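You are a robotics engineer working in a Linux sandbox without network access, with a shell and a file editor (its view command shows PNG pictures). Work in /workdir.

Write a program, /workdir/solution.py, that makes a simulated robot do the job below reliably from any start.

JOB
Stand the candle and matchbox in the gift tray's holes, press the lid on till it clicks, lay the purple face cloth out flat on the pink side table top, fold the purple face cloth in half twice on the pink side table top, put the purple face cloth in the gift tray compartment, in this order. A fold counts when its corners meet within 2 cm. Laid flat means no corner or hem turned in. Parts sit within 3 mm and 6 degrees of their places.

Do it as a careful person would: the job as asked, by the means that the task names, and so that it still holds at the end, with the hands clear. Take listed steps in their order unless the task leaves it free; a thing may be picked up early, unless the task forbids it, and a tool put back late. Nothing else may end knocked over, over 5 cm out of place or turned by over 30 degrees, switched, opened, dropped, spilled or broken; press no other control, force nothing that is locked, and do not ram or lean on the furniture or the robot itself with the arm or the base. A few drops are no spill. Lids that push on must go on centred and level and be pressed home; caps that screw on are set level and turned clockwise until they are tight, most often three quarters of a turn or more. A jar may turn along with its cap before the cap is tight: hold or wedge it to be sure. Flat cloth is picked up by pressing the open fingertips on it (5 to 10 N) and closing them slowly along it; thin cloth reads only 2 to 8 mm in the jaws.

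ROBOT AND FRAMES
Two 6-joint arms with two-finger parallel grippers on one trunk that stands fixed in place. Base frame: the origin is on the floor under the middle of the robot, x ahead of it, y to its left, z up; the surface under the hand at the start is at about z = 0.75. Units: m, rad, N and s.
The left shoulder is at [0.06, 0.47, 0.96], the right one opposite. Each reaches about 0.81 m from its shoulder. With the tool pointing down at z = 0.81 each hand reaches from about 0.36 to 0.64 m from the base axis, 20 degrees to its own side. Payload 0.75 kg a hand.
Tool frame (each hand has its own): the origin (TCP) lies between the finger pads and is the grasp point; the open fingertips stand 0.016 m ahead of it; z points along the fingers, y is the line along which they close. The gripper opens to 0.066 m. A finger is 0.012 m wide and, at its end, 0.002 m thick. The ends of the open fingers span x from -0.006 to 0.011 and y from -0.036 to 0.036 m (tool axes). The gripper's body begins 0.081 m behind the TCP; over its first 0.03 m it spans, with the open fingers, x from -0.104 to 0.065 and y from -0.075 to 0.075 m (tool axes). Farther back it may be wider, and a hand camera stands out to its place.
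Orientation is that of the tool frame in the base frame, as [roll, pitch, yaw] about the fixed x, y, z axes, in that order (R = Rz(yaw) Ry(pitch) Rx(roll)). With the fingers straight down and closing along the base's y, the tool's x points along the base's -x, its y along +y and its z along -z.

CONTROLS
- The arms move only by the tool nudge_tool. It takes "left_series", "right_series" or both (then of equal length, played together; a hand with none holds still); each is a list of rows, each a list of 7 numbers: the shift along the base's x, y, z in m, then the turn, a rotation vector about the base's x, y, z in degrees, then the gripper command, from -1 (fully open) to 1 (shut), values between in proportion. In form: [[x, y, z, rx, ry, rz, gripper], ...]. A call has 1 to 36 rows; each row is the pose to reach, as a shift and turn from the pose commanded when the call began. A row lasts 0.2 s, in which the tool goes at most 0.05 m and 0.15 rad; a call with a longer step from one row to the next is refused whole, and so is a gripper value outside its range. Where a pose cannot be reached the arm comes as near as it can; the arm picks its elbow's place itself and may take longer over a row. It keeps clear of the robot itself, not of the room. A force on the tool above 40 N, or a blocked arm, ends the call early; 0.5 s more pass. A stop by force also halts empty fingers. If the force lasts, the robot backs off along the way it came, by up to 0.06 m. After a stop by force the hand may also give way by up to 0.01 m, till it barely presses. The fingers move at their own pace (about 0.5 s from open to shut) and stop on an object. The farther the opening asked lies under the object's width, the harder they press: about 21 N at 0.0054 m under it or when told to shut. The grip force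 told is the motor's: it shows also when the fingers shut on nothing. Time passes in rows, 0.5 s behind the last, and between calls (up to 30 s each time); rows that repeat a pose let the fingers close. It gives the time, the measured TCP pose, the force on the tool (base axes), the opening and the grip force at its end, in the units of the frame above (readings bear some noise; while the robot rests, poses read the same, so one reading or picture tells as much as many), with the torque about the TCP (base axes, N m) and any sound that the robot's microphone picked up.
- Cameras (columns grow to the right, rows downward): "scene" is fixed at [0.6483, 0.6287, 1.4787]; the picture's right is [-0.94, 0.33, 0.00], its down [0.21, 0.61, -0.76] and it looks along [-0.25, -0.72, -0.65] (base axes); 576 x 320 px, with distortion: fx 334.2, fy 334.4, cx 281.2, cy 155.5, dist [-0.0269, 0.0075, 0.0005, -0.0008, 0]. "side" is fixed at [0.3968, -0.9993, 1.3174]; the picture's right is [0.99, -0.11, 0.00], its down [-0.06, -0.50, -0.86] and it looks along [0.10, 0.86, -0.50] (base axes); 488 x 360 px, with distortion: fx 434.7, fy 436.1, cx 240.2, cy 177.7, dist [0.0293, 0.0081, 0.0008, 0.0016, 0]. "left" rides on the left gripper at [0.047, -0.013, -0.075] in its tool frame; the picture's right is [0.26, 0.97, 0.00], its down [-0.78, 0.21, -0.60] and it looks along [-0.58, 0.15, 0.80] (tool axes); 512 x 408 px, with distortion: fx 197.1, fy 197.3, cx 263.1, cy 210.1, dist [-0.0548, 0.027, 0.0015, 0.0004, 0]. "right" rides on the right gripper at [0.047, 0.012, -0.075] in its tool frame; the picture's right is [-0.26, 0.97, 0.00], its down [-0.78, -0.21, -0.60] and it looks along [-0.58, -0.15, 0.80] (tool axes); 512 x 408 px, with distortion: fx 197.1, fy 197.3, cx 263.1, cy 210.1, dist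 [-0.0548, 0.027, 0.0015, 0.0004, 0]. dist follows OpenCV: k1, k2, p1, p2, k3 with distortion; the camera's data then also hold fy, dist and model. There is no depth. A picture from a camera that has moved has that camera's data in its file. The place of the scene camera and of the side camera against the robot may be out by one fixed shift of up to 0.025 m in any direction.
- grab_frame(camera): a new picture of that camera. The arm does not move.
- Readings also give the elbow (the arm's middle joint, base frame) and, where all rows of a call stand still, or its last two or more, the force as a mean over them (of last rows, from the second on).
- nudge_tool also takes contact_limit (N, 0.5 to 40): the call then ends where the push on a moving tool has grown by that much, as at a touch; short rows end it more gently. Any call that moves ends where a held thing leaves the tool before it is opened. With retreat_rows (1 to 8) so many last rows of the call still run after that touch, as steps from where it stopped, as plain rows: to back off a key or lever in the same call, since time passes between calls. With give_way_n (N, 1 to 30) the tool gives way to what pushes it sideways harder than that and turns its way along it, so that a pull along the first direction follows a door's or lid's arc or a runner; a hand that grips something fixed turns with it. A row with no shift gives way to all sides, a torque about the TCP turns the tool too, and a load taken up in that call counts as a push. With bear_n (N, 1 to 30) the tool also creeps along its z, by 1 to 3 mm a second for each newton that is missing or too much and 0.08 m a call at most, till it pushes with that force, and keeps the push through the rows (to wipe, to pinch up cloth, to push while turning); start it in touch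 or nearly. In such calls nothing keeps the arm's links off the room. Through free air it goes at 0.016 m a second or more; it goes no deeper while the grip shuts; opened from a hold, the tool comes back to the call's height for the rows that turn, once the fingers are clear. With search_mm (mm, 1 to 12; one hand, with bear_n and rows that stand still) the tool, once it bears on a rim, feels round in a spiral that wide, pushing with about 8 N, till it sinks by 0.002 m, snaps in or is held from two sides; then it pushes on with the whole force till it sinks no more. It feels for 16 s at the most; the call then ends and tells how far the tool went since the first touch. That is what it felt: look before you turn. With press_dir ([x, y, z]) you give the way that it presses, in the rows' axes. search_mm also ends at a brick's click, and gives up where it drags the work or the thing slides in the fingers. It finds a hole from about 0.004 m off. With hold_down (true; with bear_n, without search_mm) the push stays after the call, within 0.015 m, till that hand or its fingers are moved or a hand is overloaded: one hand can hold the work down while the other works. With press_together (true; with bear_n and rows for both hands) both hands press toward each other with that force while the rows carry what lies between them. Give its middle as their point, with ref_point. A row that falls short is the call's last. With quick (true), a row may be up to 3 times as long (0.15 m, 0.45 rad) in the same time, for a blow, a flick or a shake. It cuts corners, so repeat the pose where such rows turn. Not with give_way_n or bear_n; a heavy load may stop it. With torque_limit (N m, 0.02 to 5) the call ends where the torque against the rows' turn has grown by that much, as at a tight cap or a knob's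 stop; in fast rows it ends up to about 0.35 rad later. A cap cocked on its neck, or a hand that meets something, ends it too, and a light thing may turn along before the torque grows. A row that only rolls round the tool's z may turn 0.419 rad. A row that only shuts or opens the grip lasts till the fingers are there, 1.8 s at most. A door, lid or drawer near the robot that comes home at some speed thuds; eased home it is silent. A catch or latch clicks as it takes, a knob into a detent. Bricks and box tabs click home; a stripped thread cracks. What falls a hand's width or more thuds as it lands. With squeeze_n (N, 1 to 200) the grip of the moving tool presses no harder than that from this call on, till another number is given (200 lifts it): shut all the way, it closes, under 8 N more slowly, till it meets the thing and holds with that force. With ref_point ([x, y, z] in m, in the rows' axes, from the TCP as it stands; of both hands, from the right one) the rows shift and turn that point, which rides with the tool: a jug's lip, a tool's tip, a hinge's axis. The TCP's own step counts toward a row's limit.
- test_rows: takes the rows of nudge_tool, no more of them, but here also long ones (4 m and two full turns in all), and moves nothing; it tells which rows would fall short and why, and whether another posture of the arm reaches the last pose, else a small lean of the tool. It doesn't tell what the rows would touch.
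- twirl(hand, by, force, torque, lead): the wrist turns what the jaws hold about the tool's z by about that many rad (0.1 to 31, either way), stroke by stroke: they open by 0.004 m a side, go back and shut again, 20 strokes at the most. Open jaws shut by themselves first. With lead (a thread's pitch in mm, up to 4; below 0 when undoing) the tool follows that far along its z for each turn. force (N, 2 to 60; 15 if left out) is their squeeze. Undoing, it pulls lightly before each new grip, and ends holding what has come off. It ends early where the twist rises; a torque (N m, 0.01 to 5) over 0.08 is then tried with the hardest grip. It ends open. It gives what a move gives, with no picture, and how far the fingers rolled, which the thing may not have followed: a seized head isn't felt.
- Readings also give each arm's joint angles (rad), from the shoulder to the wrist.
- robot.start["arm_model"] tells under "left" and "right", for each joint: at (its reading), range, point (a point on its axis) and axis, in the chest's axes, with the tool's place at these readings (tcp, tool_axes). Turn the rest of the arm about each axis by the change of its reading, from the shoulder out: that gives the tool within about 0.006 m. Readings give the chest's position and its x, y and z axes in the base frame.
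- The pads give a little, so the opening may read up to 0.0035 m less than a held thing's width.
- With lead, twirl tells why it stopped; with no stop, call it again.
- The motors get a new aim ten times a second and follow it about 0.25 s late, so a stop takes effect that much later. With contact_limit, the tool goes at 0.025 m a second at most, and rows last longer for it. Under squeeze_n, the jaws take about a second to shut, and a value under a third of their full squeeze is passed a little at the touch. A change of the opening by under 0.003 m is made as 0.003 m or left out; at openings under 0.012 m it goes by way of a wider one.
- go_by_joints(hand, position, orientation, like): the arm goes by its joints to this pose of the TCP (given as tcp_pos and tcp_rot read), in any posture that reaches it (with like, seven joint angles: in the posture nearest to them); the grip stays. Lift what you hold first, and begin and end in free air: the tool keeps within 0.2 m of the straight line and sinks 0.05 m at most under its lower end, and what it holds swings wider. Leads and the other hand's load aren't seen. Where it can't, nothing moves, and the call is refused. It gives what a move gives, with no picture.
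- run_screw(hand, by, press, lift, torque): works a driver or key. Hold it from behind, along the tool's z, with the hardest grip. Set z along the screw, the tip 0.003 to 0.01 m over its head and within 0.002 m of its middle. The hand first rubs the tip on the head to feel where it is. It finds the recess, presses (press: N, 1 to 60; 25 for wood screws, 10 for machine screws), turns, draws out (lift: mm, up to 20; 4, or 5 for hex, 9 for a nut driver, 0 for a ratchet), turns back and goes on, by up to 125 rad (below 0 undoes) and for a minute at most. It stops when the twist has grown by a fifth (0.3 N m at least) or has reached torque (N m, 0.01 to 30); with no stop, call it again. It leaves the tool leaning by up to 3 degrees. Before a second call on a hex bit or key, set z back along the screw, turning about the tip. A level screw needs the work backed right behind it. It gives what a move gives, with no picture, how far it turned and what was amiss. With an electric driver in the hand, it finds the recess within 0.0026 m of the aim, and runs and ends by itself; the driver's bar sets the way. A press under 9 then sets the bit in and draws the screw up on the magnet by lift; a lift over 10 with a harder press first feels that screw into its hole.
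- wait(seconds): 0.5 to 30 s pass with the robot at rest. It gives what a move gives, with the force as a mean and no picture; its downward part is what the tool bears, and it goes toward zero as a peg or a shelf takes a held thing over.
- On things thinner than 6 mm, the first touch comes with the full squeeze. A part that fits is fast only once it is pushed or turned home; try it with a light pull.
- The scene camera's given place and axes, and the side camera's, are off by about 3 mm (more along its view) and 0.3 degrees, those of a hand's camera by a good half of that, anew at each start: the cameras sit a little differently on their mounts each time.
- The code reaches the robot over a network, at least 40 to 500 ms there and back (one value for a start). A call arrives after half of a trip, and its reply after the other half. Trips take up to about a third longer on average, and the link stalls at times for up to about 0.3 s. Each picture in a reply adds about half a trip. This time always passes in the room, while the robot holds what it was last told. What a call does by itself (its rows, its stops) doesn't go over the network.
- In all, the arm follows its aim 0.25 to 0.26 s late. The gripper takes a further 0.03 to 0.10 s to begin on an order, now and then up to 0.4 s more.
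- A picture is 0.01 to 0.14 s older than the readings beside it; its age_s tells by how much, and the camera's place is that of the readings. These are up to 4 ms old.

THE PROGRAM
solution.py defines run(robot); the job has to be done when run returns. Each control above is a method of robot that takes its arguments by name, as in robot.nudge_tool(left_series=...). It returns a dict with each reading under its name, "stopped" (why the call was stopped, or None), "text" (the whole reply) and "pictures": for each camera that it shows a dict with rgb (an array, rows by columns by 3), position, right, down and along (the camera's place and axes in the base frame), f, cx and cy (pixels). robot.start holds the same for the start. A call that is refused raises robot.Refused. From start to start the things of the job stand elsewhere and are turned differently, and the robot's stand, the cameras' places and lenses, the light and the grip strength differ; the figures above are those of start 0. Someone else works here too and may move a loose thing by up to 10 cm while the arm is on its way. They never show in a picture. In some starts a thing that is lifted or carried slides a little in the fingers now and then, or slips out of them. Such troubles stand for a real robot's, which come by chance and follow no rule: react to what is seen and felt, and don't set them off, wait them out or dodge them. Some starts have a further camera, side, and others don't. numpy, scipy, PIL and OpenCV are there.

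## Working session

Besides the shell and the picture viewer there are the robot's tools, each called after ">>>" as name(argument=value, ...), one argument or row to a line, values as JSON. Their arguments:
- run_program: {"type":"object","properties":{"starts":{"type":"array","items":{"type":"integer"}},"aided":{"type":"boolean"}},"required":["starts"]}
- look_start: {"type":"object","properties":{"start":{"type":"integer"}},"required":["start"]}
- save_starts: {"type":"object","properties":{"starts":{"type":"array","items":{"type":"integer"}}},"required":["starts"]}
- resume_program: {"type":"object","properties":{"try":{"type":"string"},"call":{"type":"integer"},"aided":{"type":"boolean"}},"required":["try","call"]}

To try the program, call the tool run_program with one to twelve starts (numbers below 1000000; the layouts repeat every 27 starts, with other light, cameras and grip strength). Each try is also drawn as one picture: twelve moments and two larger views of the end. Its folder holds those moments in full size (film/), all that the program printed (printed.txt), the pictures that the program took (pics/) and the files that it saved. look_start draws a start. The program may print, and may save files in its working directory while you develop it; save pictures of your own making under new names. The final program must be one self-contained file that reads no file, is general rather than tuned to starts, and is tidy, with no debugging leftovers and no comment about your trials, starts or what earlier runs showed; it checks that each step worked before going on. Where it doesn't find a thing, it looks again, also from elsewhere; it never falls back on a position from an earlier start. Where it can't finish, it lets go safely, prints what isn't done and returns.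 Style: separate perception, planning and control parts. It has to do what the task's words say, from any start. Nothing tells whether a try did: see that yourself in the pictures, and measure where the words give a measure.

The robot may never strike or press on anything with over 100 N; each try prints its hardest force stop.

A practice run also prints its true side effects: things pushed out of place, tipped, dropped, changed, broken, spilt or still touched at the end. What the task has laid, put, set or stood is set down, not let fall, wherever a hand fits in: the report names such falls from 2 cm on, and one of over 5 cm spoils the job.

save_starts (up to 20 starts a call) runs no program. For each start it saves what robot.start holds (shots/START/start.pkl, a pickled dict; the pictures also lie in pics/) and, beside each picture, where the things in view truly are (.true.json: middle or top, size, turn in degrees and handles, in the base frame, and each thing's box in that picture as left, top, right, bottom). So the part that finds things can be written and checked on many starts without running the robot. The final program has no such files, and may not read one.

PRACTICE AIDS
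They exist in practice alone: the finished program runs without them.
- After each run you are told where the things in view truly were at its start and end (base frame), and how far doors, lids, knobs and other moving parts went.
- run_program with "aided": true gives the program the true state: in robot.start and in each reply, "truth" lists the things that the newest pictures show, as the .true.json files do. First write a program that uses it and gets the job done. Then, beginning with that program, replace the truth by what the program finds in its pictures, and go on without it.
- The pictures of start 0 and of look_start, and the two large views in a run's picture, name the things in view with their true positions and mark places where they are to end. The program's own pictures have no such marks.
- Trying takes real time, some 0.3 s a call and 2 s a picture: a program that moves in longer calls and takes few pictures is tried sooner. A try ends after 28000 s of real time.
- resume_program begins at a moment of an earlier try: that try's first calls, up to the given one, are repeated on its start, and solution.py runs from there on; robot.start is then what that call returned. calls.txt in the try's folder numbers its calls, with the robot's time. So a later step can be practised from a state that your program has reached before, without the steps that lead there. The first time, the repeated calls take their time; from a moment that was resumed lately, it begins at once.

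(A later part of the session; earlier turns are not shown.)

```bash
cd /workdir; sed -n 148,178p dev/src/20_view.py; cat dev/src/22_parts.py dev/src/24_cloth.py dev/src/30_control.py
```

```text
        far = [outer + 900 * unit(outer_back - outer), inner + 900 * unit(inner_back - inner)]
        cv2.fillPoly(mask, [np.round([inner, outer] + far).astype(np.int32)], 1)
    view.pose = pose
    below = np.arange(len(mask))[:, None] > outer[1] - 12
    return grown((mask > 0) | (view.dark & below & grown(mask, 40)), 3)


def fit_mount(picture, mount, opening):
    """The camera's pose in the tool frame, corrected by where it sees the fingers."""
    view = View(picture)
    points, tangents, outwards = [], [], []
    for outline in finger_outlines(opening):
        for a, b, count in ((0, 2, 12), (0, 1, 4), (1, 3, 12)):
            points += list(outline[a] + np.linspace(0.2, 0.75, count)[:, None] * (outline[b] - outline[a]))
            tangents += [outline[b] - outline[a]] * count
        outwards += list(points[len(outwards):] - outline.mean(axis=0))
    points, tangents, outwards = np.array(points), np.array(tangents), np.array(outwards)
    view.colour[2] = 2 * np.exp(view.colour[2])
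    shift = np.zeros(3)
    for radius in (14, 14, 7, 3, 2):
        view.pose = shifted(mount, shift)
        normals = view.normals(points, tangents, outwards)
        edges, found = view.find_edges(points, normals, radius, FINGER_EDGE)
        for _ in range(3):
            view.pose = shifted(mount, shift)
            errors = np.sum((view.project(points) - edges) * normals, axis=1)
            slopes = -view.slopes(points, normals)
            weighted = slopes.T * found * robust_weights(errors, radius / 1.5)
            prior = np.eye(3) / 0.002 ** 2
            shift = shift - np.linalg.solve(weighted @ slopes + prior, weighted @ errors + prior @ shift)
    return shifted(mount, shift)
class Solid:
    """A convex part about its middle: its shape, the ways that it can rest and its colours."""

    name, size, corners, contrast, is_round = "", None, None, None, True

    def colours(self, view, plain):
        """Masks of the colour that gives the part away, and of all that it may show."""
        raise NotImplementedError

    def hull(self, view, pose):
        """The corners that make up the silhouette, in their order."""
        corners = carry(pose, self.corners)
        return corners[cv2.convexHull(view.project(corners).astype(np.float32), returnPoints=False)[:, 0]]

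    def silhouette(self, view, pose):
        return view.region(self.hull(view, pose))

    def edges(self, view, pose):
        """Points, tangents and outward directions of edges, and which of them lie inside the silhouette."""
        hull = self.hull(view, pose)
        runs = np.roll(hull, -1, axis=0) - hull
        counts = np.maximum(1, np.linalg.norm(runs, axis=1) // 0.002).astype(int)
        shares = np.concatenate([(np.arange(count) + 0.5) / count for count in counts])[:, None]
        hull, runs = np.repeat(hull, counts, axis=0), np.repeat(runs, counts, axis=0)
        points = hull + shares * runs
        return points, unit(runs), unit(points - pose[:3, 3]), np.zeros(len(points), bool)

    def lowest(self, pose):
        return carry(pose, self.corners)[:, 2].min()

    def resting(self, xy, rotation, height=0.0):
        """The pose in which the part, so turned, rests at a height over the table."""
        return frame(rotation, at_height(xy, height - self.lowest(frame(rotation))))


def circle(radius, z):
    return np.c_[radius * heading(np.linspace(0, 2 * np.pi, 72, endpoint=False)).T, np.full(72, z)]


class Candle(Solid):
    name, size, contrast = "candle", np.array([0.056, 0.056, 0.052]), (0.5, 1.0, 0.0)
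    corners = np.r_[circle(0.0276, -0.026), circle(0.028, 0.0127), circle(0.0261, 0.026)]
    bore, wax_top = 0.0248, 0.0178

    def colours(self, view, plain):
        return view.wax, ~plain & ~view.card

    def edges(self, view, pose):
        """The silhouette, and the border of the wax as seen through the tin's mouth."""
        eye, levels = carry(invert(pose), view.pose[:3, 3]), (self.wax_top, self.size[2] / 2)
        rings = []
        for z, other in (levels, levels[::-1]):
            ring = circle(self.bore, z)
            through = eye + (ring - eye) * (other - eye[2]) / (z - eye[2])
            rings.append(ring[(np.hypot(*through[:, :2].T) < self.bore) & (eye[2] > levels[1])])
        ring = np.concatenate(rings)
        outwards = unit(ring * [1, 1, 0]) @ pose[:3, :3].T
        wax = carry(pose, ring), np.cross(pose[:3, 2], outwards), outwards, np.ones(len(ring), bool)
        return [np.concatenate(pair) for pair in zip(super().edges(view, pose), wax)]


class Lid(Solid):
    name, size, contrast = "lid", np.array([0.058, 0.058, 0.016]), (0.0, 1.0, 0.0)
    corners = np.r_[circle(0.0284, -0.008), circle(0.0288, 0.0073)]

    def colours(self, view, plain):
        return view.gold, view.yellow & ~plain


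class Matchbox(Solid):
    name, size, contrast = "matchbox", np.array([0.053, 0.015, 0.037]), (0.5, 0.5, 0.4)
    corners = np.r_[np.c_[rectangle([1, 1]), [-1] * 4], np.c_[rectangle([1, 1]), [1] * 4]] * size / 2
    is_round = False

    def colours(self, view, plain):
        return view.card, ~plain & ~view.gold & ~view.wax


CANDLE, MATCHBOX, LID = Candle(), Matchbox(), Lid()


class Sighting:
    """Evidence for one part in one view."""

    def __init__(self, view, solid, tray):
        self.view, self.solid = view, solid
        plain = view.pink | view.purple | (view.yellow & ~view.gold & tray)
        self.marks, own = solid.colours(view, plain)
        self.votes = np.float32(np.where(own, 1, -1) * ~view.hidden)

    def slide(self, pose, reach):
        """Shift a pose, level, to where its silhouette best covers the part's colours. Also gives a score."""
        view = self.view
        outline = view.project(self.solid.hull(view, pose))
        middle = view.project(pose[:3, 3])
        scale = view.focal[0] / np.linalg.norm(pose[:3, 3] - view.pose[:3, 3])
        band, reach = int(0.003 * scale) + 2, int(reach * scale) + 1
        low = np.floor(outline.min(axis=0)) - band
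        size = np.minimum(outline.max(axis=0) - low, 500).astype(int) + band + 2
        inside = cv2.fillConvexPoly(np.zeros(size[::-1], np.uint8), np.int32(16 * (outline - low)), 1, shift=4) > 0
        kernel = np.float32(np.where(inside, 1, -1) * grown(inside, band))
        patch = cv2.warpAffine(self.votes, np.c_[np.eye(2), reach - low], tuple(map(int, size + 2 * reach)))
        _, score, _, best = cv2.minMaxLoc(cv2.matchTemplate(patch, kernel, cv2.TM_CCORR))
        place = view.ground(middle + best - reach, pose[2, 3] - TABLE_Z)[0]
        return frame(pose[:3, :3], place), score / np.abs(kernel).sum()

    def refine(self, pose, spread, radii=(5, 3, 2)):
        """Move the part's edges onto those of the picture; spread says how far its twist may go.

        Returns the pose and the share of its visible edges that lie on one.
        """
        view, start, prior = self.view, pose, np.diag(1 / np.square(spread))
        for radius in radii:
            edges = self.solid.edges(view, pose)
            points, tangents, outwards, inner = (values[view.sees(edges[0])] for values in edges)
            if len(points) < 12:
                return pose, 0.0
            normals = view.normals(points, tangents, outwards)
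            pixels, found = view.find_edges(points, normals, radius, np.where(inner[:, None], WAX_EDGE, self.solid.contrast))
            found &= np.where(inner, sample(view.wax, pixels - 2 * normals) > 0.5, sample(self.votes, pixels + 2.5 * normals) < 0)
            local = carry(invert(pose), points)
            for _ in range(3):
                points = carry(pose, local)
                errors = np.sum((view.project(points) - pixels) * normals, axis=1)
                slopes = view.slopes(points, normals)
                jacobian = np.c_[slopes, np.cross(points - pose[:3, 3], slopes)]
                weighted = jacobian.T * found * robust_weights(errors, 0.7 * radius) / 1.5 ** 2
                pull = weighted @ errors + prior @ twist_between(start, pose)
                pose = twisted(pose, -np.linalg.solve(weighted @ jacobian + prior, pull))
        self.errors = errors[found]
        return pose, np.mean(found & (np.abs(errors) < 1.2))

@dataclass
class Corner:
    """A corner of the cloth's outline, with the straight runs that leave it."""

    point: np.ndarray
    runs: np.ndarray
    doubt: float

    @property
    def inward(self):
        return unit(unit(self.runs).sum(axis=0))


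class Outline:
    """The cloth as seen from above, put together from views."""

    CELL, REACH = 0.001, 0.33

    def __init__(self, views, near, height=CLOTH_THICKNESS):
        self.origin = np.asarray(near)[:2] - self.REACH
        span = np.arange(0, 2 * self.REACH, self.CELL)
        grid = at_height(self.origin + np.stack(np.meshgrid(span, span), axis=-1), height)
        cover, self.light = np.full((2,) + grid.shape[:2], 2.0)
        for view in views:
            uv = view.project(grid)
            seen = sample(view.hidden | shrunk(view.dark & ~view.purple & view.table, 2), uv, outside=1) == 0
            cover = np.where(seen, np.minimum(cover, sample(view.purple, uv)), cover)
            self.light = np.where(seen, sample(view.colour[2], uv), self.light)
        found = blobs(grown(shrunk((cover > 0.5) & (cover < 2), 1), 1), 400)
        self.area, self.corners, self.whole = 0.0, [], False
        if not found:
            return
        contour = max(cv2.findContours(np.uint8(found[0]), cv2.RETR_EXTERNAL, cv2.CHAIN_APPROX_NONE)[0], key=len)
        self.area = cv2.contourArea(contour) * self.CELL ** 2
        ring = np.r_[contour[:, 0], contour[:1, 0]].astype(float)
        way = np.r_[0, np.cumsum(np.linalg.norm(np.diff(ring, axis=0), axis=1))]
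        ring = np.transpose([np.interp(np.arange(0, way[-1]), way, values) for values in ring.T])
        self.cut = sample(grown(cover == 2, 4), ring, outside=1) > 0
        self.whole = self.cut.mean() < 0.02
        self.points = self.origin + self.CELL * gaussian_filter1d(ring, 1.0, axis=0, mode="wrap")
        self.middle = self.origin + self.CELL * np.argwhere(found[0]).mean(axis=0)[::-1]
        self.corners = sorted(self._find_corners(), key=lambda corner: corner.doubt)

    def corner_near(self, point, within):
        near = [corner for corner in self.corners if np.linalg.norm(corner.point - point) < within]
        return min(near, key=lambda corner: np.linalg.norm(corner.point - point), default=None)

    def edge_points(self, spacing=30):
        """Evenly spaced points of the outline, as blunt corners."""
        for index in range(0, len(self.points), spacing):
            along = self.points[(index + 15) % len(self.points)] - self.points[index - 15]
            inward = -left_of(along)
            if not self.cut[index] and np.linalg.norm(along) > 0.025:
                yield Corner(self.points[index], 0.01 * (inward + np.outer([1, -1], unit(along))), None)

    def edge_shift(self, ends, way):
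        """How far along a way the outline's edge now lies from the line between two points."""
        along = (self.points - ends[0]) @ (ends[1] - ends[0]) / np.sum((ends[1] - ends[0]) ** 2)
        across = (self.points - ends[0] - np.outer(along, ends[1] - ends[0])) @ way
        close = (np.abs(along - 0.5) < 0.42) & (np.abs(across) < 0.03) & ~self.cut
        return np.median(across[close]) if close.sum() > 20 else 0.0

    def box(self):
        """Corners of the rectangle that the outline's straight parts lie on, counter-clockwise."""
        corners = cv2.boxPoints(cv2.minAreaRect(np.float32(self.points))).astype(float)
        corners = corners[np.argsort(np.arctan2(*(corners - corners.mean(axis=0)).T[::-1]))]
        for _ in range(2):
            lines = []
            for a, b in zip(corners, np.roll(corners, -1, axis=0)):
                along, across = (self.points - a) @ (b - a) / np.sum((b - a) ** 2), (self.points - a) @ left_of(b - a)
                close = (np.abs(along - 0.5) < 0.42) & (across < 0.03)
                slope, offset = np.polyfit(along[close], across[close], 1) if close.sum() > 20 else (0, 0)
                lines.append((a + offset * left_of(b - a), b - a + slope * left_of(b - a)))
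            corners = np.array([crossing(*lines[k - 1], *lines[k]) for k in range(4)])
        return corners

    def misfit(self, corners):
        """The greatest distance between the outline and a polygon, either way."""
        polygon = np.concatenate([np.linspace(a, b, 100) for a, b in zip(corners, np.roll(corners, -1, axis=0))])
        distances = np.linalg.norm(polygon[:, None] - self.points[::2], axis=2)
        return max(distances.min(axis=0).max(), distances.min(axis=1).max())

    def _find_corners(self):
        ahead, behind = (unit(np.roll(self.points, step, axis=0) - self.points) for step in (-16, 16))
        convex = ahead[:, 0] * behind[:, 1] < ahead[:, 1] * behind[:, 0]
        sharpness = np.where(convex, np.sum(ahead * behind, axis=1), -1)
        peaks = (sharpness > -0.65) & (sharpness == maximum_filter1d(sharpness, 25, mode="wrap"))
        for index in np.flatnonzero(peaks):
            points, cut = np.roll(self.points, -index, axis=0), np.roll(self.cut, -index)
            if not cut[np.arange(-15, 15)].any():
                yield self._corner(points, cut)

    def _corner(self, points, cut):
        """The corner at the first point of an outline, and how much it differs from a cloth's own."""
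        lines, bends = [], []
        for side in (points, points[::-1]):
            middle = side[6:34].mean(axis=0)
            _, spread, axes = np.linalg.svd(side[6:34] - middle)
            lines.append((middle, axes[0] * np.sign(axes[0] @ (middle - points[0]))))
            bends.append(spread[1] / np.sqrt(28))
        (first, along), (second, other) = lines
        point = crossing(first, along, second, other)
        blunt = np.linalg.norm(points - point, axis=1).min()
        point = point if blunt < 0.006 else points[0]
        runs = []
        for side, (middle, direction) in zip((points, points[::-1]), lines):
            offsets = side[6:300] - point
            astray = np.abs(offsets @ left_of(direction)) > 0.003 + 0.12 * (offsets @ direction)
            runs.append(direction * max(0.01, offsets[np.argmax(np.r_[astray[1:], True])] @ direction))
        inside = point + np.mgrid[0.006:0.04:0.002, 0.006:0.04:0.002].reshape(2, -1).T @ [along, other]
        shading = np.std(sample(self.light, (inside - self.origin) / self.CELL))
        skew = abs(np.arcsin(along @ other))
        doubt = skew / 0.2 + blunt / 0.003 + sum(bends) / 0.001 + shading / 0.08
        corner = Corner(point, np.array(runs), doubt)
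        corner.features = [np.arcsin(along @ other), blunt, *bends, shading, *np.linalg.norm(runs, axis=1)]
        return corner
# ======================================================================================
# Control
# ======================================================================================

def in_steps(tracks, shift, angle):
    """Lists of poses, filled in alike so that no step is longer than a shift or an angle."""
    filled = [track[:1] for track in tracks]
    for legs in zip(*(zip(track, track[1:]) for track in tracks)):
        twists = np.array([twist_between(*leg) for leg in legs])
        count = int((np.linalg.norm(twists.reshape(-1, 2, 3), axis=2) / [shift, angle]).max()) + 1
        for poses, (start, _), twist in zip(filled, legs, twists):
            poses += [twisted(start, twist * (k + 1) / count) for k in range(count)]
    return filled


class Hands:
    """Moves the arms to corrected poses, takes pictures and keeps the world up to date."""

    LONGEST = 0.59
    FRICTION = np.array([3.5, 13, 9.5, 3.5, 5, 6.5]) / 1000

    def __init__(self, robot, world):
        self.robot, self.world, self.reply = robot, world, robot.start
        self.gap = {side: FULL_OPENING for side in SIDES}
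        self.lag = {side: np.zeros(6) for side in SIDES}

    def posture(self, side, tip, yaw=None, lean=0.0, towards=None):
        """A hand pose that leans no more than the arm's reach makes necessary."""
        linkage = self.world.linkage[side]
        yaw = linkage.azimuth(tip) if yaw is None else yaw
        for lean in np.arange(lean, max(lean, 0.9) + 0.01, 0.02):
            pose = hand_pose(tip, yaw, lean, towards)
            if self.reaches(side, pose):
                break
        return pose

    def reaches(self, side, pose):
        return self.world.linkage[side].stretch(pose) < self.LONGEST

    def _nudge(self, series, **options):
        self.reply = self.robot.nudge_tool(**{side + "_series": rows for side, rows in series.items()}, **options)
        self.world.take_readings(self.reply)
        if self.reply["stopped"] or "bear_n" in options:
            self.lag.update({side: np.zeros(6) for side in series})
        return self.reply

    def _row(self, side, twist=np.zeros(6)):
        grip = np.clip(1 - 2 * self.gap[side] / FULL_OPENING, -1, 1)
        return [float(value) for value in np.r_[twist[:3], np.degrees(twist[3:]), grip]]

    def _aims(self, side, poses):
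        """What to command for each pose: its reading, led by the lag that friction gives each joint."""
        linkage, lag = self.world.linkage[side], self.lag[side]
        angles = last = linkage.inverse(poses[0], self.world.angles[side])
        aims = []
        for pose in poses:
            reading, angles = self.world.reading_for(side, pose, angles)
            moved = np.abs(angles - last) > 0.001
            lag, last = np.where(moved, np.sign(angles - last) * self.FRICTION, lag), np.where(moved, angles, last)
            aims.append(twisted(reading, linkage.forward(angles)[1] @ lag))
        self.lag[side] = lag
        return aims

    def follow(self, paths, pace=0.035, **options):
        """Take the hands together through their lists of poses. Tells whether nothing stopped them."""
        sides = list(paths)
        tracks = in_steps([[self.world.tool(side)] + list(paths[side]) for side in sides], pace, 0.12)
        aims = in_steps([self._aims(side, track[:23]) for side, track in zip(sides, tracks)], 0.049, 0.147)
        series = {side: [self._row(side, twist_between(track[0], pose)) for pose in track[1:37]]
                  for side, track in zip(sides, aims)}
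        if self._nudge(series, **options)["stopped"]:
            return False
        return len(tracks[0]) <= 23 or self.follow({side: track[23:] for side, track in zip(sides, tracks)}, pace, **options)

    def miss(self, side, pose):
        """How far the hand is from a pose, with a turn counted as the shift it makes 4 cm away."""
        twist = twist_between(self.world.tool(side), pose)
        return np.hypot(np.linalg.norm(twist[:3]), 0.04 * np.linalg.norm(twist[3:]))

    def settle(self, goals, within=0.0015, tries=3):
        """Move to poses, and correct for what the soft joints fall short."""
        for _ in range(tries):
            paths = {side: [pose] for side, pose in goals.items() if self.miss(side, pose) > within}
            if not paths or not self.follow(paths, 0.02):
                break

    def route(self, side, goal, height):
        """Poses that lead up to a height over the table, across, and down to a goal."""
        linkage, now = self.world.linkage[side], self.world.tool(side)
        ends = [shifted(pose, UP * max(0, TABLE_Z + height - carry(pose, FINGERTIP)[2])) for pose in (now, goal)]
        tips = [carry(pose, FINGERTIP) for pose in ends]
        rolls = [wrap(yaw_of(pose) - linkage.azimuth(tip)) for pose, tip in zip(ends, tips)]
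        middle = np.mean(tips, axis=0)
        halfway = frame(turn(UP * (np.mean(rolls) - rolls[0] + linkage.azimuth(middle) - linkage.azimuth(tips[0])))
                        @ now[:3, :3], np.mean(ends, axis=0)[:3, 3])
        way = ends[:1] + [halfway] * int(abs(rolls[1] - rolls[0]) > 2) + ends[1:]
        return [self.within_reach(side, pose) for pose in way] + [goal]

    def within_reach(self, side, pose):
        linkage = self.world.linkage[side]
        excess = max(0, linkage.stretch(pose) - self.LONGEST - 0.005)
        return shifted(pose, -1.1 * excess * np.r_[heading(linkage.azimuth(pose[:3, 3])), 0])

    def travel(self, goals, height=0.11, pace=0.04):
        routes = {side: self.route(side, goal, height) for side, goal in goals.items()}
        longest = max(map(len, routes.values()))
        return self.follow({side: way[:1] * (longest - len(way)) + way for side, way in routes.items()}, pace)

    def shift(self, sides, shift, pace=0.02):
        return self.follow({side: [shifted(self.world.tool(side), shift)] for side in sides}, pace)

    def grip(self, sides, gap, rows=1, drift=None, **options):
        """Bring the jaws to a gap, in as many equal steps as rows, while each hand drifts by a shift."""
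        series, start = {side: [] for side in sides}, dict(self.gap)
        for share in np.linspace(0, 1, rows + 1)[1:]:
            for side in sides:
                self.gap[side] = start[side] + share * (gap - start[side])
                series[side].append(self._row(side, share * np.r_[drift[side] if drift else np.zeros(3), 0, 0, 0]))
        return self._nudge(series, **options)

    def press(self, sides, force, seconds=1.0, **options):
        """Creep straight down and bear on what is there."""
        series = {side: [self._row(side)] * int(np.ceil(seconds / 0.2)) for side in sides}
        return self._nudge(series, bear_n=force, press_dir=[0, 0, -1], **options)

    def touch(self, poses, force):
        """Come down gently to poses just over a surface, and bear on it."""
        self.follow({side: [shifted(pose, UP * rise) for rise in (0.025, 0.012, 0)] for side, pose in poses.items()}, 0.012)
        self.press(list(poses), force, 0.8)

    def slide_jaws(self, still, gap, force):
        """Shut or open the jaws while they bear down, so that the finger that lies a given way stays put."""
        drift = {side: np.r_[way * 0.6 * (self.gap[side] - gap), 0] for side, way in still.items()}
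        self.grip(list(still), gap, 4, drift, bear_n=force, press_dir=[0, 0, -1])
        self.grip(list(still), gap)

    def holds(self, side):
        return self.world.opening[side] > self.gap[side] + 0.0012

    def viewpoint(self, side, target, distance, yaw=None):
        """A hand pose whose camera has a point in the clear part of its picture."""
        mount = self.world.mount[side]
        spot = carry(mount, distance * unit(np.array([0.0, -0.55, 1.0])))
        yaw = self.world.linkage[side].azimuth(target) if yaw is None else yaw
        for lean in np.arange(0, 1.0, 0.04):
            rotation = hand_pose(target, yaw, lean)[:3, :3]
            pose = frame(rotation, target - rotation @ spot)
            if self.reaches(side, pose):
                break
        return pose

    def picture(self, camera):
        return self.robot.grab_frame(camera=camera)["pictures"][camera]

    def look(self, side):
        """Take a picture with a hand's camera and calibrate the arm by it."""
        view = self.world.hand_view(side, self.picture(side))
        self.world.register([view])
        return view

    def look_at(self, side, target, distance, yaw=None):
        self.travel({side: self.viewpoint(side, target, distance, yaw)})
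        return self.look(side)
```

```bash
cd /workdir; cat dev/src/44_cloth_plan.py
```

```text
@dataclass
class Pinch:
    """A way to pick up cloth: the inner finger presses on spot, and the outer one comes along inward."""

    side: str
    corner: Corner
    spot: np.ndarray
    inward: np.ndarray
    gap: float
    pose: np.ndarray


class ClothWork:
    """Brings the cloth over to the free part of the table, flattens it, folds it and packs it."""

    GAP, DEPTH, MARGIN = 0.048, 0.036, 0.011
    MOST_LEAN = 0.64
    HANG = 0.32

    def __init__(self, hands):
        self.hands, self.world = hands, hands.world
        self.chance = np.random.default_rng(0)
        self.near = None
        wall = carry(invert(self.world.table), carry(self.world.tray, at_height(rectangle(TRAY_HALF), -TABLE_Z)))
        self.origin = np.array([-TABLE_HALF[0], wall[:, 1].max()])

    def place(self, depth, across):
        """A point of the plan by its distances from the table's near edge and from the tray."""
        return carry(self.world.table, np.r_[self.origin + [depth, across], 0])[:2]

    def measure(self, points):
        """The reverse of place."""
        return carry(invert(self.world.table), at_height(points))[..., :2] - self.origin

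    # ---- Looking

    def parked(self, side):
        return self.hands.posture(side, at_height(self.place(0.1, 0.42 if side == "left" else -0.17), 0.2))

    def survey(self):
        """The cloth's outline, from as many views as it takes."""
        hands = self.hands
        side, other = SIDES if self.measure(self.near)[1] > -0.1 else SIDES[::-1]
        hands.gap[side] = FULL_OPENING
        hands.travel({side: hands.viewpoint(side, at_height(self.near), 0.42), other: self.parked(other)})
        views = [hands.look(side)]
        outline = Outline(views, self.near)
        while outline.area and not outline.whole and len(views) < 3:
            views.append(hands.look_at(side, at_height(outline.points[outline.cut].mean(axis=0)), 0.36))
            outline = Outline(views, outline.middle)
        outline.views = views
        if outline.area:
            self.near = outline.middle
        return outline

    # ---- Picking up and letting go

    def plan_pinch(self, side, corner, wanted=None, gap=GAP):
        """The pinch at a corner that the hand can make with its jaws closing nearest to a direction."""
        first, second = unit(corner.runs)
        wanted = corner.inward if wanted is None else wanted
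        options = [(share, unit(first + share * (second - first))) for share in np.linspace(0, 1, 9)]
        for share, inward in sorted(options, key=lambda option: -option[1] @ wanted):
            aside = unit(corner.inward - (corner.inward @ inward) * inward) * abs(2 * share - 1)
            spot = corner.point + self.DEPTH * inward + self.MARGIN * aside
            pinch = self.pinch_at(side, corner, spot, inward, gap)
            if pinch:
                return pinch
        return None

    def pinch_at(self, side, corner, spot, inward, gap):
        middle = spot - inward * gap / 2
        azimuth = self.world.linkage[side].azimuth(middle)
        yaw = azimuth + wrap(bearing(inward) + np.pi / 2 - azimuth, np.pi)
        if self.measure(spot)[0] < 0.008:
            return None
        for lean in sorted(np.arange(-0.4, self.MOST_LEAN + 0.01, 0.04), key=abs):
            pose = hand_pose(at_height(middle, 0.003), yaw, lean)
            shut = shifted(pose, np.r_[spot - middle, 0.02])
            if (self.hands.reaches(side, pose) and self.hands.reaches(side, shut)
                    and self.world.is_free(np.r_[hand_points(pose, gap), hand_points(shut, 0)])):
                return Pinch(side, corner, spot, inward, gap, pose)
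        return None

    def hover(self, pinches):
        hands = self.hands
        hands.gap.update({pinch.side: pinch.gap for pinch in pinches})
        goals = {side: self.parked(side) for side in SIDES}
        goals.update({pinch.side: hands.within_reach(pinch.side, shifted(pinch.pose, UP * 0.1)) for pinch in pinches})
        return hands.travel(goals)

    def look_closely(self, pinch):
        """The pinch, planned anew from the hand's own picture of its corner."""
        view = self.hands.look(pinch.side)
        corner = Outline([view], pinch.corner.point).corner_near(pinch.corner.point, 0.025)
        close = corner and pinch.corner.doubt is not None and self.plan_pinch(pinch.side, corner, pinch.inward, pinch.gap)
        self.dev_close(view, pinch, close)
        return close or pinch

    def pick_up(self, pinches, layers=0):
        """Make the pinches, and note where the inner fingers came down. If one fails, all let go."""
        hands, sides = self.hands, [pinch.side for pinch in pinches]
        hands.touch({pinch.side: pinch.pose for pinch in pinches}, 7)
        for pinch in pinches:
            planned = pinch.spot
            pinch.spot = self.world.tip(pinch.side)[:2] + pinch.inward * pinch.gap / 2
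            error = self.world.felt_height(pinch.side, 0.003 * layers) if layers else 0
            self.dev_note("TOUCH", pinch.side, np.round((pinch.spot - planned) * 1e3), round((self.world.tip(pinch.side)[2] - TABLE_Z) * 1e3), round(error * 1e3))
        hands.slide_jaws({pinch.side: pinch.inward for pinch in pinches}, 0, 7)
        hands.shift(sides, UP * 0.035)
        if not all(map(hands.holds, sides)):
            self.let_go(sides)
            return False
        return True

    def pick_up_corners(self, pinches):
        self.hover(pinches)
        return self.pick_up([self.look_closely(pinch) for pinch in pinches])

    def let_go(self, sides, sweep=np.zeros(2), gap=0.045):
        """Open the jaws, brush along the table by sweep and lift the hands."""
        hands = self.hands
        hands.grip(sides, gap)
        poses = {side: shifted(self.world.tool(side), np.r_[sweep, 0]) for side in sides}
        hands.follow({side: [pose, shifted(pose, UP * 0.02 - 0.05 * pose[:3, 2])] for side, pose in poses.items()}, 0.02)

    def holding(self, side, point, height, yaw, lean=0.0):
        """The most upright free pose with the fingertips over a point, leaning away from the shoulder."""
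        tip = at_height(point, height)
        azimuth = self.world.linkage[side].azimuth(tip)
        poses = [hand_pose(tip, yaw, angle, azimuth)
                 for angle in sorted(np.arange(-0.4, 0.95, 0.03), key=lambda angle: abs(angle - lean))]
        poses = [pose for pose in poses if self.hands.reaches(side, pose)] or [self.hands.within_reach(side, poses[-1])]
        return next((pose for pose in poses if self.world.is_free(hand_points(pose, 0.02))), poses[0])

    def holding_both(self, middle, hem, height, yaws):
        """Poses for both hands at the ends of a hem, leaning apart if they need the room."""
        for lean in np.arange(0.1, 0.8, 0.1):
            poses = {side: self.holding(side, middle + sign * hem / 2, height, yaws[side], lean)
                     for side, sign in zip(SIDES, (1, -1))}
            if distance_between(poses) > 0.055:
                break
        return poses

    def carry_both(self, steps, pace=0.03):
        """Take both hands through a list of pose pairs. Tells whether both still hold the cloth."""
        self.hands.follow({side: [step[side] for step in steps] for side in SIDES}, pace)
        return all(map(self.hands.holds, SIDES))

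    def hem(self):
        return (self.world.tip("left") - self.world.tip("right"))[:2]

    # ---- Flattening

    def lay_by_corner(self, side):
        """Lift the cloth by the one point that a hand holds, and trail it out over the free part of the table."""
        start = self.world.tip(side)[:2]
        over, first, end = (self.place(*spot) for spot in (
            ((0.06, 0.17), (0.06, 0.23), (0.27, 0.08)) if side == "right" else ((0.26, 0.33), (0.23, 0.29), (0.05, 0.08))))
        rest = self.place(0.26, -0.2) if self.measure(start)[1] < -0.2 else (start + over) / 2
        way = [(start, 0.3), (rest, 0.42), (over, 0.39), (first, 0.28), ((first + end) / 2, 0.12), (end, 0.018)]
        azimuth = self.world.linkage[side].azimuth
        self.hands.follow({side: [self.holding(side, point, height, azimuth(point)) for point, height in way]}, 0.03)
        if self.hands.holds(side):
            self.near = (over + end) / 2
        else:
            self.near = self.world.tip(side)[:2]
        self.let_go([side])

    def stretch(self):
        """Move the hands apart until the cloth between them stops them. Returns the span."""
        spans = [np.linalg.norm(self.hem())]
        while spans[-1] < 0.28 and all(map(self.hands.holds, SIDES)):
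            self.hands.shift(["left"], np.r_[0.012 * unit(self.hem()), 0], 0.004)
            spans.append(np.linalg.norm(self.hem()))
            if len(spans) > 2 and spans[-1] - spans[-2] < 0.007:
                break
        self.dev_note("STRETCH", np.round(np.array(spans) * 1e3))
        return spans[-1] - 0.004

    def spread(self):
        """Hang the cloth from both hands, pull its top edge straight and draw it over the table's edge."""
        world = self.world
        hem, start = self.hem(), (world.tip("left") + world.tip("right"))[:2] / 2
        across = self.place(0, 1) - self.place(0, 0)
        swing, span = wrap(bearing(across) - bearing(hem)), np.linalg.norm(hem)
        hang = self.place(0.14, 0.062 + min(span, 0.2) / 2)
        first = {side: yaw_of(world.tool(side)) for side in SIDES}
        yaws = {side: np.clip(wrap(first[side] + swing), *limits)
                for side, limits in zip(SIDES, ((-1.6, 0.8), (-0.8, 1.6)))}
        steps = [self.holding_both(start + share * (hang - start),
                                   heading(bearing(hem) + share * swing) * (span - share * max(0.01, span - 0.2)), height,
                                   {side: first[side] + share * (yaws[side] - first[side]) for side in SIDES})
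                 for share, height in ((0.05, 0.08), (0.3, 0.2), (0.6, 0.28), (1, self.HANG))]
        if self.carry_both(steps):
            span = self.stretch()
            way = [(-0.015, 0.31), (-0.015, 0.13), (0.1, 0.04), (0.25, 0.025), (0.28, self.LAY_END)]
            steps = [self.holding_both(self.place(depth, 0.062 + span / 2), span * across, height, yaws)
                     for depth, height in way]
        if all(map(self.hands.holds, SIDES)) and self.carry_both(steps):
            self.near = self.place(0.16, 0.062 + span / 2)
            return self.let_go(SIDES, self.place(self.LAY_SWEEP, 0) - self.place(0, 0))
        self.dev_note("LOST")
        self.recover()

    LAY_END, LAY_SWEEP = 0.016, 0.01

    def recover(self):
        """Lay the cloth down after a hand has lost it."""
        holders = [side for side in SIDES if self.hands.holds(side)][:1]
        empty = [side for side in SIDES if side not in holders]
        self.hands.grip(empty, 0.045)
        self.hands.travel({side: self.parked(side) for side in empty}, 0.2)
        for side in holders:
            self.lay_by_corner(side)

    def rate_pair(self, a, b):
        """How likely it is that holding two points of the outline leads to a flat cloth."""
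        length, way = np.linalg.norm(b.point - a.point), unit(b.point - a.point)
        trust = [0.0 if corner.doubt is None else 0.15 + 0.85 / (1 + (corner.doubt / 4.5) ** 4) for corner in (a, b)]
        runs = [min(1, max(corner.runs @ toward * (unit(corner.runs) @ toward > 0.97)) / length)
                for corner, toward in ((a, way), (b, -way))]
        is_hem = np.exp(-((length - CLOTH_SIDE) / 0.018) ** 2) * min(trust) * (0.5 + sum(runs))
        return 2 * is_hem + np.dot(trust, 1 + 0.7 * np.square(runs)) + 10 * min(length, 0.24) - 2.5 * (length > 0.29)

    def choose_pair(self, outline, luck):
        """Pinches for both hands at the most promising two points, or None."""
        points = outline.corners + list(outline.edge_points())
        pairs = [(self.rate_pair(a, b) + 0.3 * unit(b.point - a.point)[1] + luck * self.chance.normal(), i, j)
                 for i, a in enumerate(points) for j, b in enumerate(points)
                 if np.linalg.norm(b.point - a.point) > 0.14 and b.point[1] > a.point[1] - 0.03]
        plan = cache(lambda side, index: self.plan_pinch(side, points[index]))
        for _, i, j in sorted(pairs, reverse=True):
            pinches = [plan("right", i), plan("left", j)]
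            if all(pinches) and np.linalg.norm(pinches[0].spot - pinches[1].spot) > 0.12:
                poses = {pinch.side: shifted(pinch.pose, np.r_[pinch.inward * pinch.gap / 2, 0]) for pinch in pinches}
                if distance_between(poses, self.GAP) > 0.045:
                    return pinches
        return None

    def flat_corners(self, outline):
        """The cloth's corners if it lies flat, from the near right one counter-clockwise, or None."""
        if not outline.whole:
            return None
        corners = outline.box()
        sides = np.linalg.norm(corners - np.roll(corners, 1, axis=0), axis=1)
        self.dev_note("BOX", np.round(sides * 1e3), round(outline.misfit(corners) * 1e3, 1))
        if sides.min() < CLOTH_SIDE - 0.011 or outline.misfit(corners) > 0.009:
            return None
        return np.roll(corners, -np.argmin(self.measure(corners).sum(axis=1)), axis=0)

    def flatten(self):
        stale = 0
        for _ in range(14):
            outline = self.survey()
            self.dev_survey(outline)
            corners = self.flat_corners(outline)
            if corners is not None and self.fold_pinches(corners):
                return corners
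            stale += 1
            pair = self.choose_pair(outline, 0.1 * stale) if stale < 5 else None
            if pair:
                if self.pick_up_corners(pair):
                    self.spread()
                continue
            stale = 0
            singles = [self.plan_pinch(side, corner) for corner in outline.corners for side in SIDES]
            single = min(filter(None, singles), key=lambda pinch: pinch.corner.doubt + self.chance.normal())
            if self.pick_up_corners([single]):
                self.lay_by_corner(single.side)
        raise Unfinished("the cloth does not lie flat")

    # ---- Folding

    FOLD_SHORT, FOLD_ARC, FOLD_PIN, FOLD_LOW = 0.0, 1.0, 4, 0.018

    def fold_pinches(self, corners):
        """Pinches for the two near corners, closing along the sides, or None."""
        pinches = []
        for side, (near, far, other) in (("right", corners[[0, 1, 3]]), ("left", corners[[3, 2, 0]])):
            pinches.append(self.plan_pinch(side, Corner(near, np.array([other - near, far - near]), 0.0), far - near))
        return pinches if all(pinches) else None

    def arc(self, pinches, ends, steps):
        """Carry pinched cloth through shares of the way to its ends, at given heights."""
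        paths = {pinch.side: [self.holding(pinch.side, pinch.spot + share * (end - pinch.spot), height, yaw_of(pinch.pose))
                              for share, height in steps] for pinch, end in zip(pinches, ends)}
        self.hands.follow(paths, 0.02)
        return {side: path[-1] for side, path in paths.items()}

    def fold_over(self, pinches, ends, way, look_again):
        """Fold pinched cloth over, aim anew when it is nearly there, and pin it while the jaws open."""
        hands, sides = self.hands, [pinch.side for pinch in pinches]
        self.arc(pinches, ends, [(0.12, 0.06 * self.FOLD_ARC), (0.45, 0.11 * self.FOLD_ARC), (0.78, 0.07 * self.FOLD_ARC)])
        ends = look_again(ends)
        hands.settle(self.arc(pinches, ends, [(0.93, 0.038), (1, self.FOLD_LOW)]), 0.003, 1)
        held = all(map(hands.holds, sides))
        self.dev_stage("low", ends)
        if self.FOLD_PIN:
            hands.press(sides, self.FOLD_PIN, 1.2)
            hands.slide_jaws({side: -way for side in sides}, 0.062, self.FOLD_PIN)
        else:
            hands.grip(sides, 0.062, 4, {side: np.r_[way * 0.031, 0.004] for side in sides})
        hands.shift(sides, UP * 0.07)
        return held

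    def first_fold(self, corners):
        pinches = self.fold_pinches(corners)
        self.hover(pinches)
        pinches = [self.look_closely(pinch) for pinch in pinches]
        if not self.pick_up(pinches, 1):
            return False
        way = unit(corners[1] + corners[2] - corners[0] - corners[3])
        offsets = np.array([pinch.spot - pinch.corner.point for pinch in pinches])
        offsets -= np.outer(2 * offsets @ way + self.FOLD_SHORT, way)
        self.dev_offsets = offsets
        self.dev_note("OFFSETS", np.round(offsets * 1e3).ravel())

        def look_again(ends):
            seen = [Outline([self.hands.look(pinch.side)], end).corner_near(end - offset, 0.03)
                    for pinch, end, offset in zip(pinches, ends, offsets)]
            self.dev_note("AGAIN", [corner and np.round((corner.point + offset - end) * 1e3) for corner, end, offset in zip(seen, ends, offsets)])
            return [corner.point + offset if corner else end for corner, end, offset in zip(seen, ends, offsets)]

        self.near = corners.mean(axis=0) + way * CLOTH_SIDE / 4
        return self.fold_over(pinches, corners[1:3] + offsets, way, look_again)

    def second_fold(self, corners):
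        start, end = corners[2:].mean(axis=0), corners[:2].mean(axis=0)
        way = unit(end - start)
        pinch = self.pinch_at("left", None, start + 0.042 * way, way, 0.056)
        self.hover([pinch])
        self.hands.look("left")
        if not self.pick_up([pinch], 2):
            return False
        offset = pinch.spot - start
        offset -= (2 * offset @ way + 0.004) * way

        def look_again(ends):
            view = self.hands.look("left")
            moved = Outline([view], end).edge_shift(corners[:2], way)
            self.dev_note("AGAIN2", moved)
            return [ends[0] + moved * way]

        self.near = corners.mean(axis=0) + way * CLOTH_SIDE / 4
        return self.fold_over([pinch], [end + offset], way, look_again)

    PACK = "edge"

    def pack(self, corners):
        hands, world, side = self.hands, self.world, "right"
        spine, edge = corners[2:].mean(axis=0), corners[:2].mean(axis=0)
        way, middle = unit(spine - edge), corners.mean(axis=0)
        if self.PACK == "edge":
            pinch = self.pinch_at(side, None, edge + 0.05 * way, way, 0.062)
        else:
            side = "left"
            pinch = self.pinch_at(side, None, middle + 0.032 * way, way, 0.064)
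        self.hover([pinch])
        hands.look(side)
        lean = np.arccos(-pinch.pose[2, 2])
        at = lambda point, height: (hand_pose(at_height(point, height), yaw_of(pinch.pose), lean) if side == "right" else self.holding(side, point, height, yaw_of(pinch.pose)))
        if self.PACK == "edge":
            if not self.pick_up([pinch]):
                return False
            goal = world.in_tray(COMPARTMENT)[:2] + pinch.spot - middle
            hands.follow({side: [at(pinch.spot - 0.0 * way, 0.07), at(pinch.spot - 0.04 * way, 0.14), at(goal + 0.05 * way, 0.14)]}, 0.02)
            self.dev_stage("over")
            hands.follow({side: [at(goal + 0.05 * way, 0.1), at(goal + 0.015 * way, 0.055), at(goal, 0.025)]}, 0.015)
            hands.press([side], 4, 1.2)
            self.dev_stage("down")
            hands.slide_jaws({side: way}, 0.062, 4)
        else:
            hands.touch({side: pinch.pose}, 7)
            hands.slide_jaws({side: 0 * way}, 0, 7)
            hands.shift([side], UP * 0.06)
            self.dev_stage("lifted")
            goal = world.in_tray(COMPARTMENT)[:2]
            hands.follow({side: [at(middle, 0.09), at(goal, 0.09)]}, 0.02)
            self.dev_stage("over")
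            hands.follow({side: [at(goal, 0.03)]}, 0.015)
            self.dev_stage("down")
            hands.grip([side], 0.062, 4)
        hands.shift([side], UP * 0.08)
        self.near = world.in_tray(COMPARTMENT)[:2]
        return True
```

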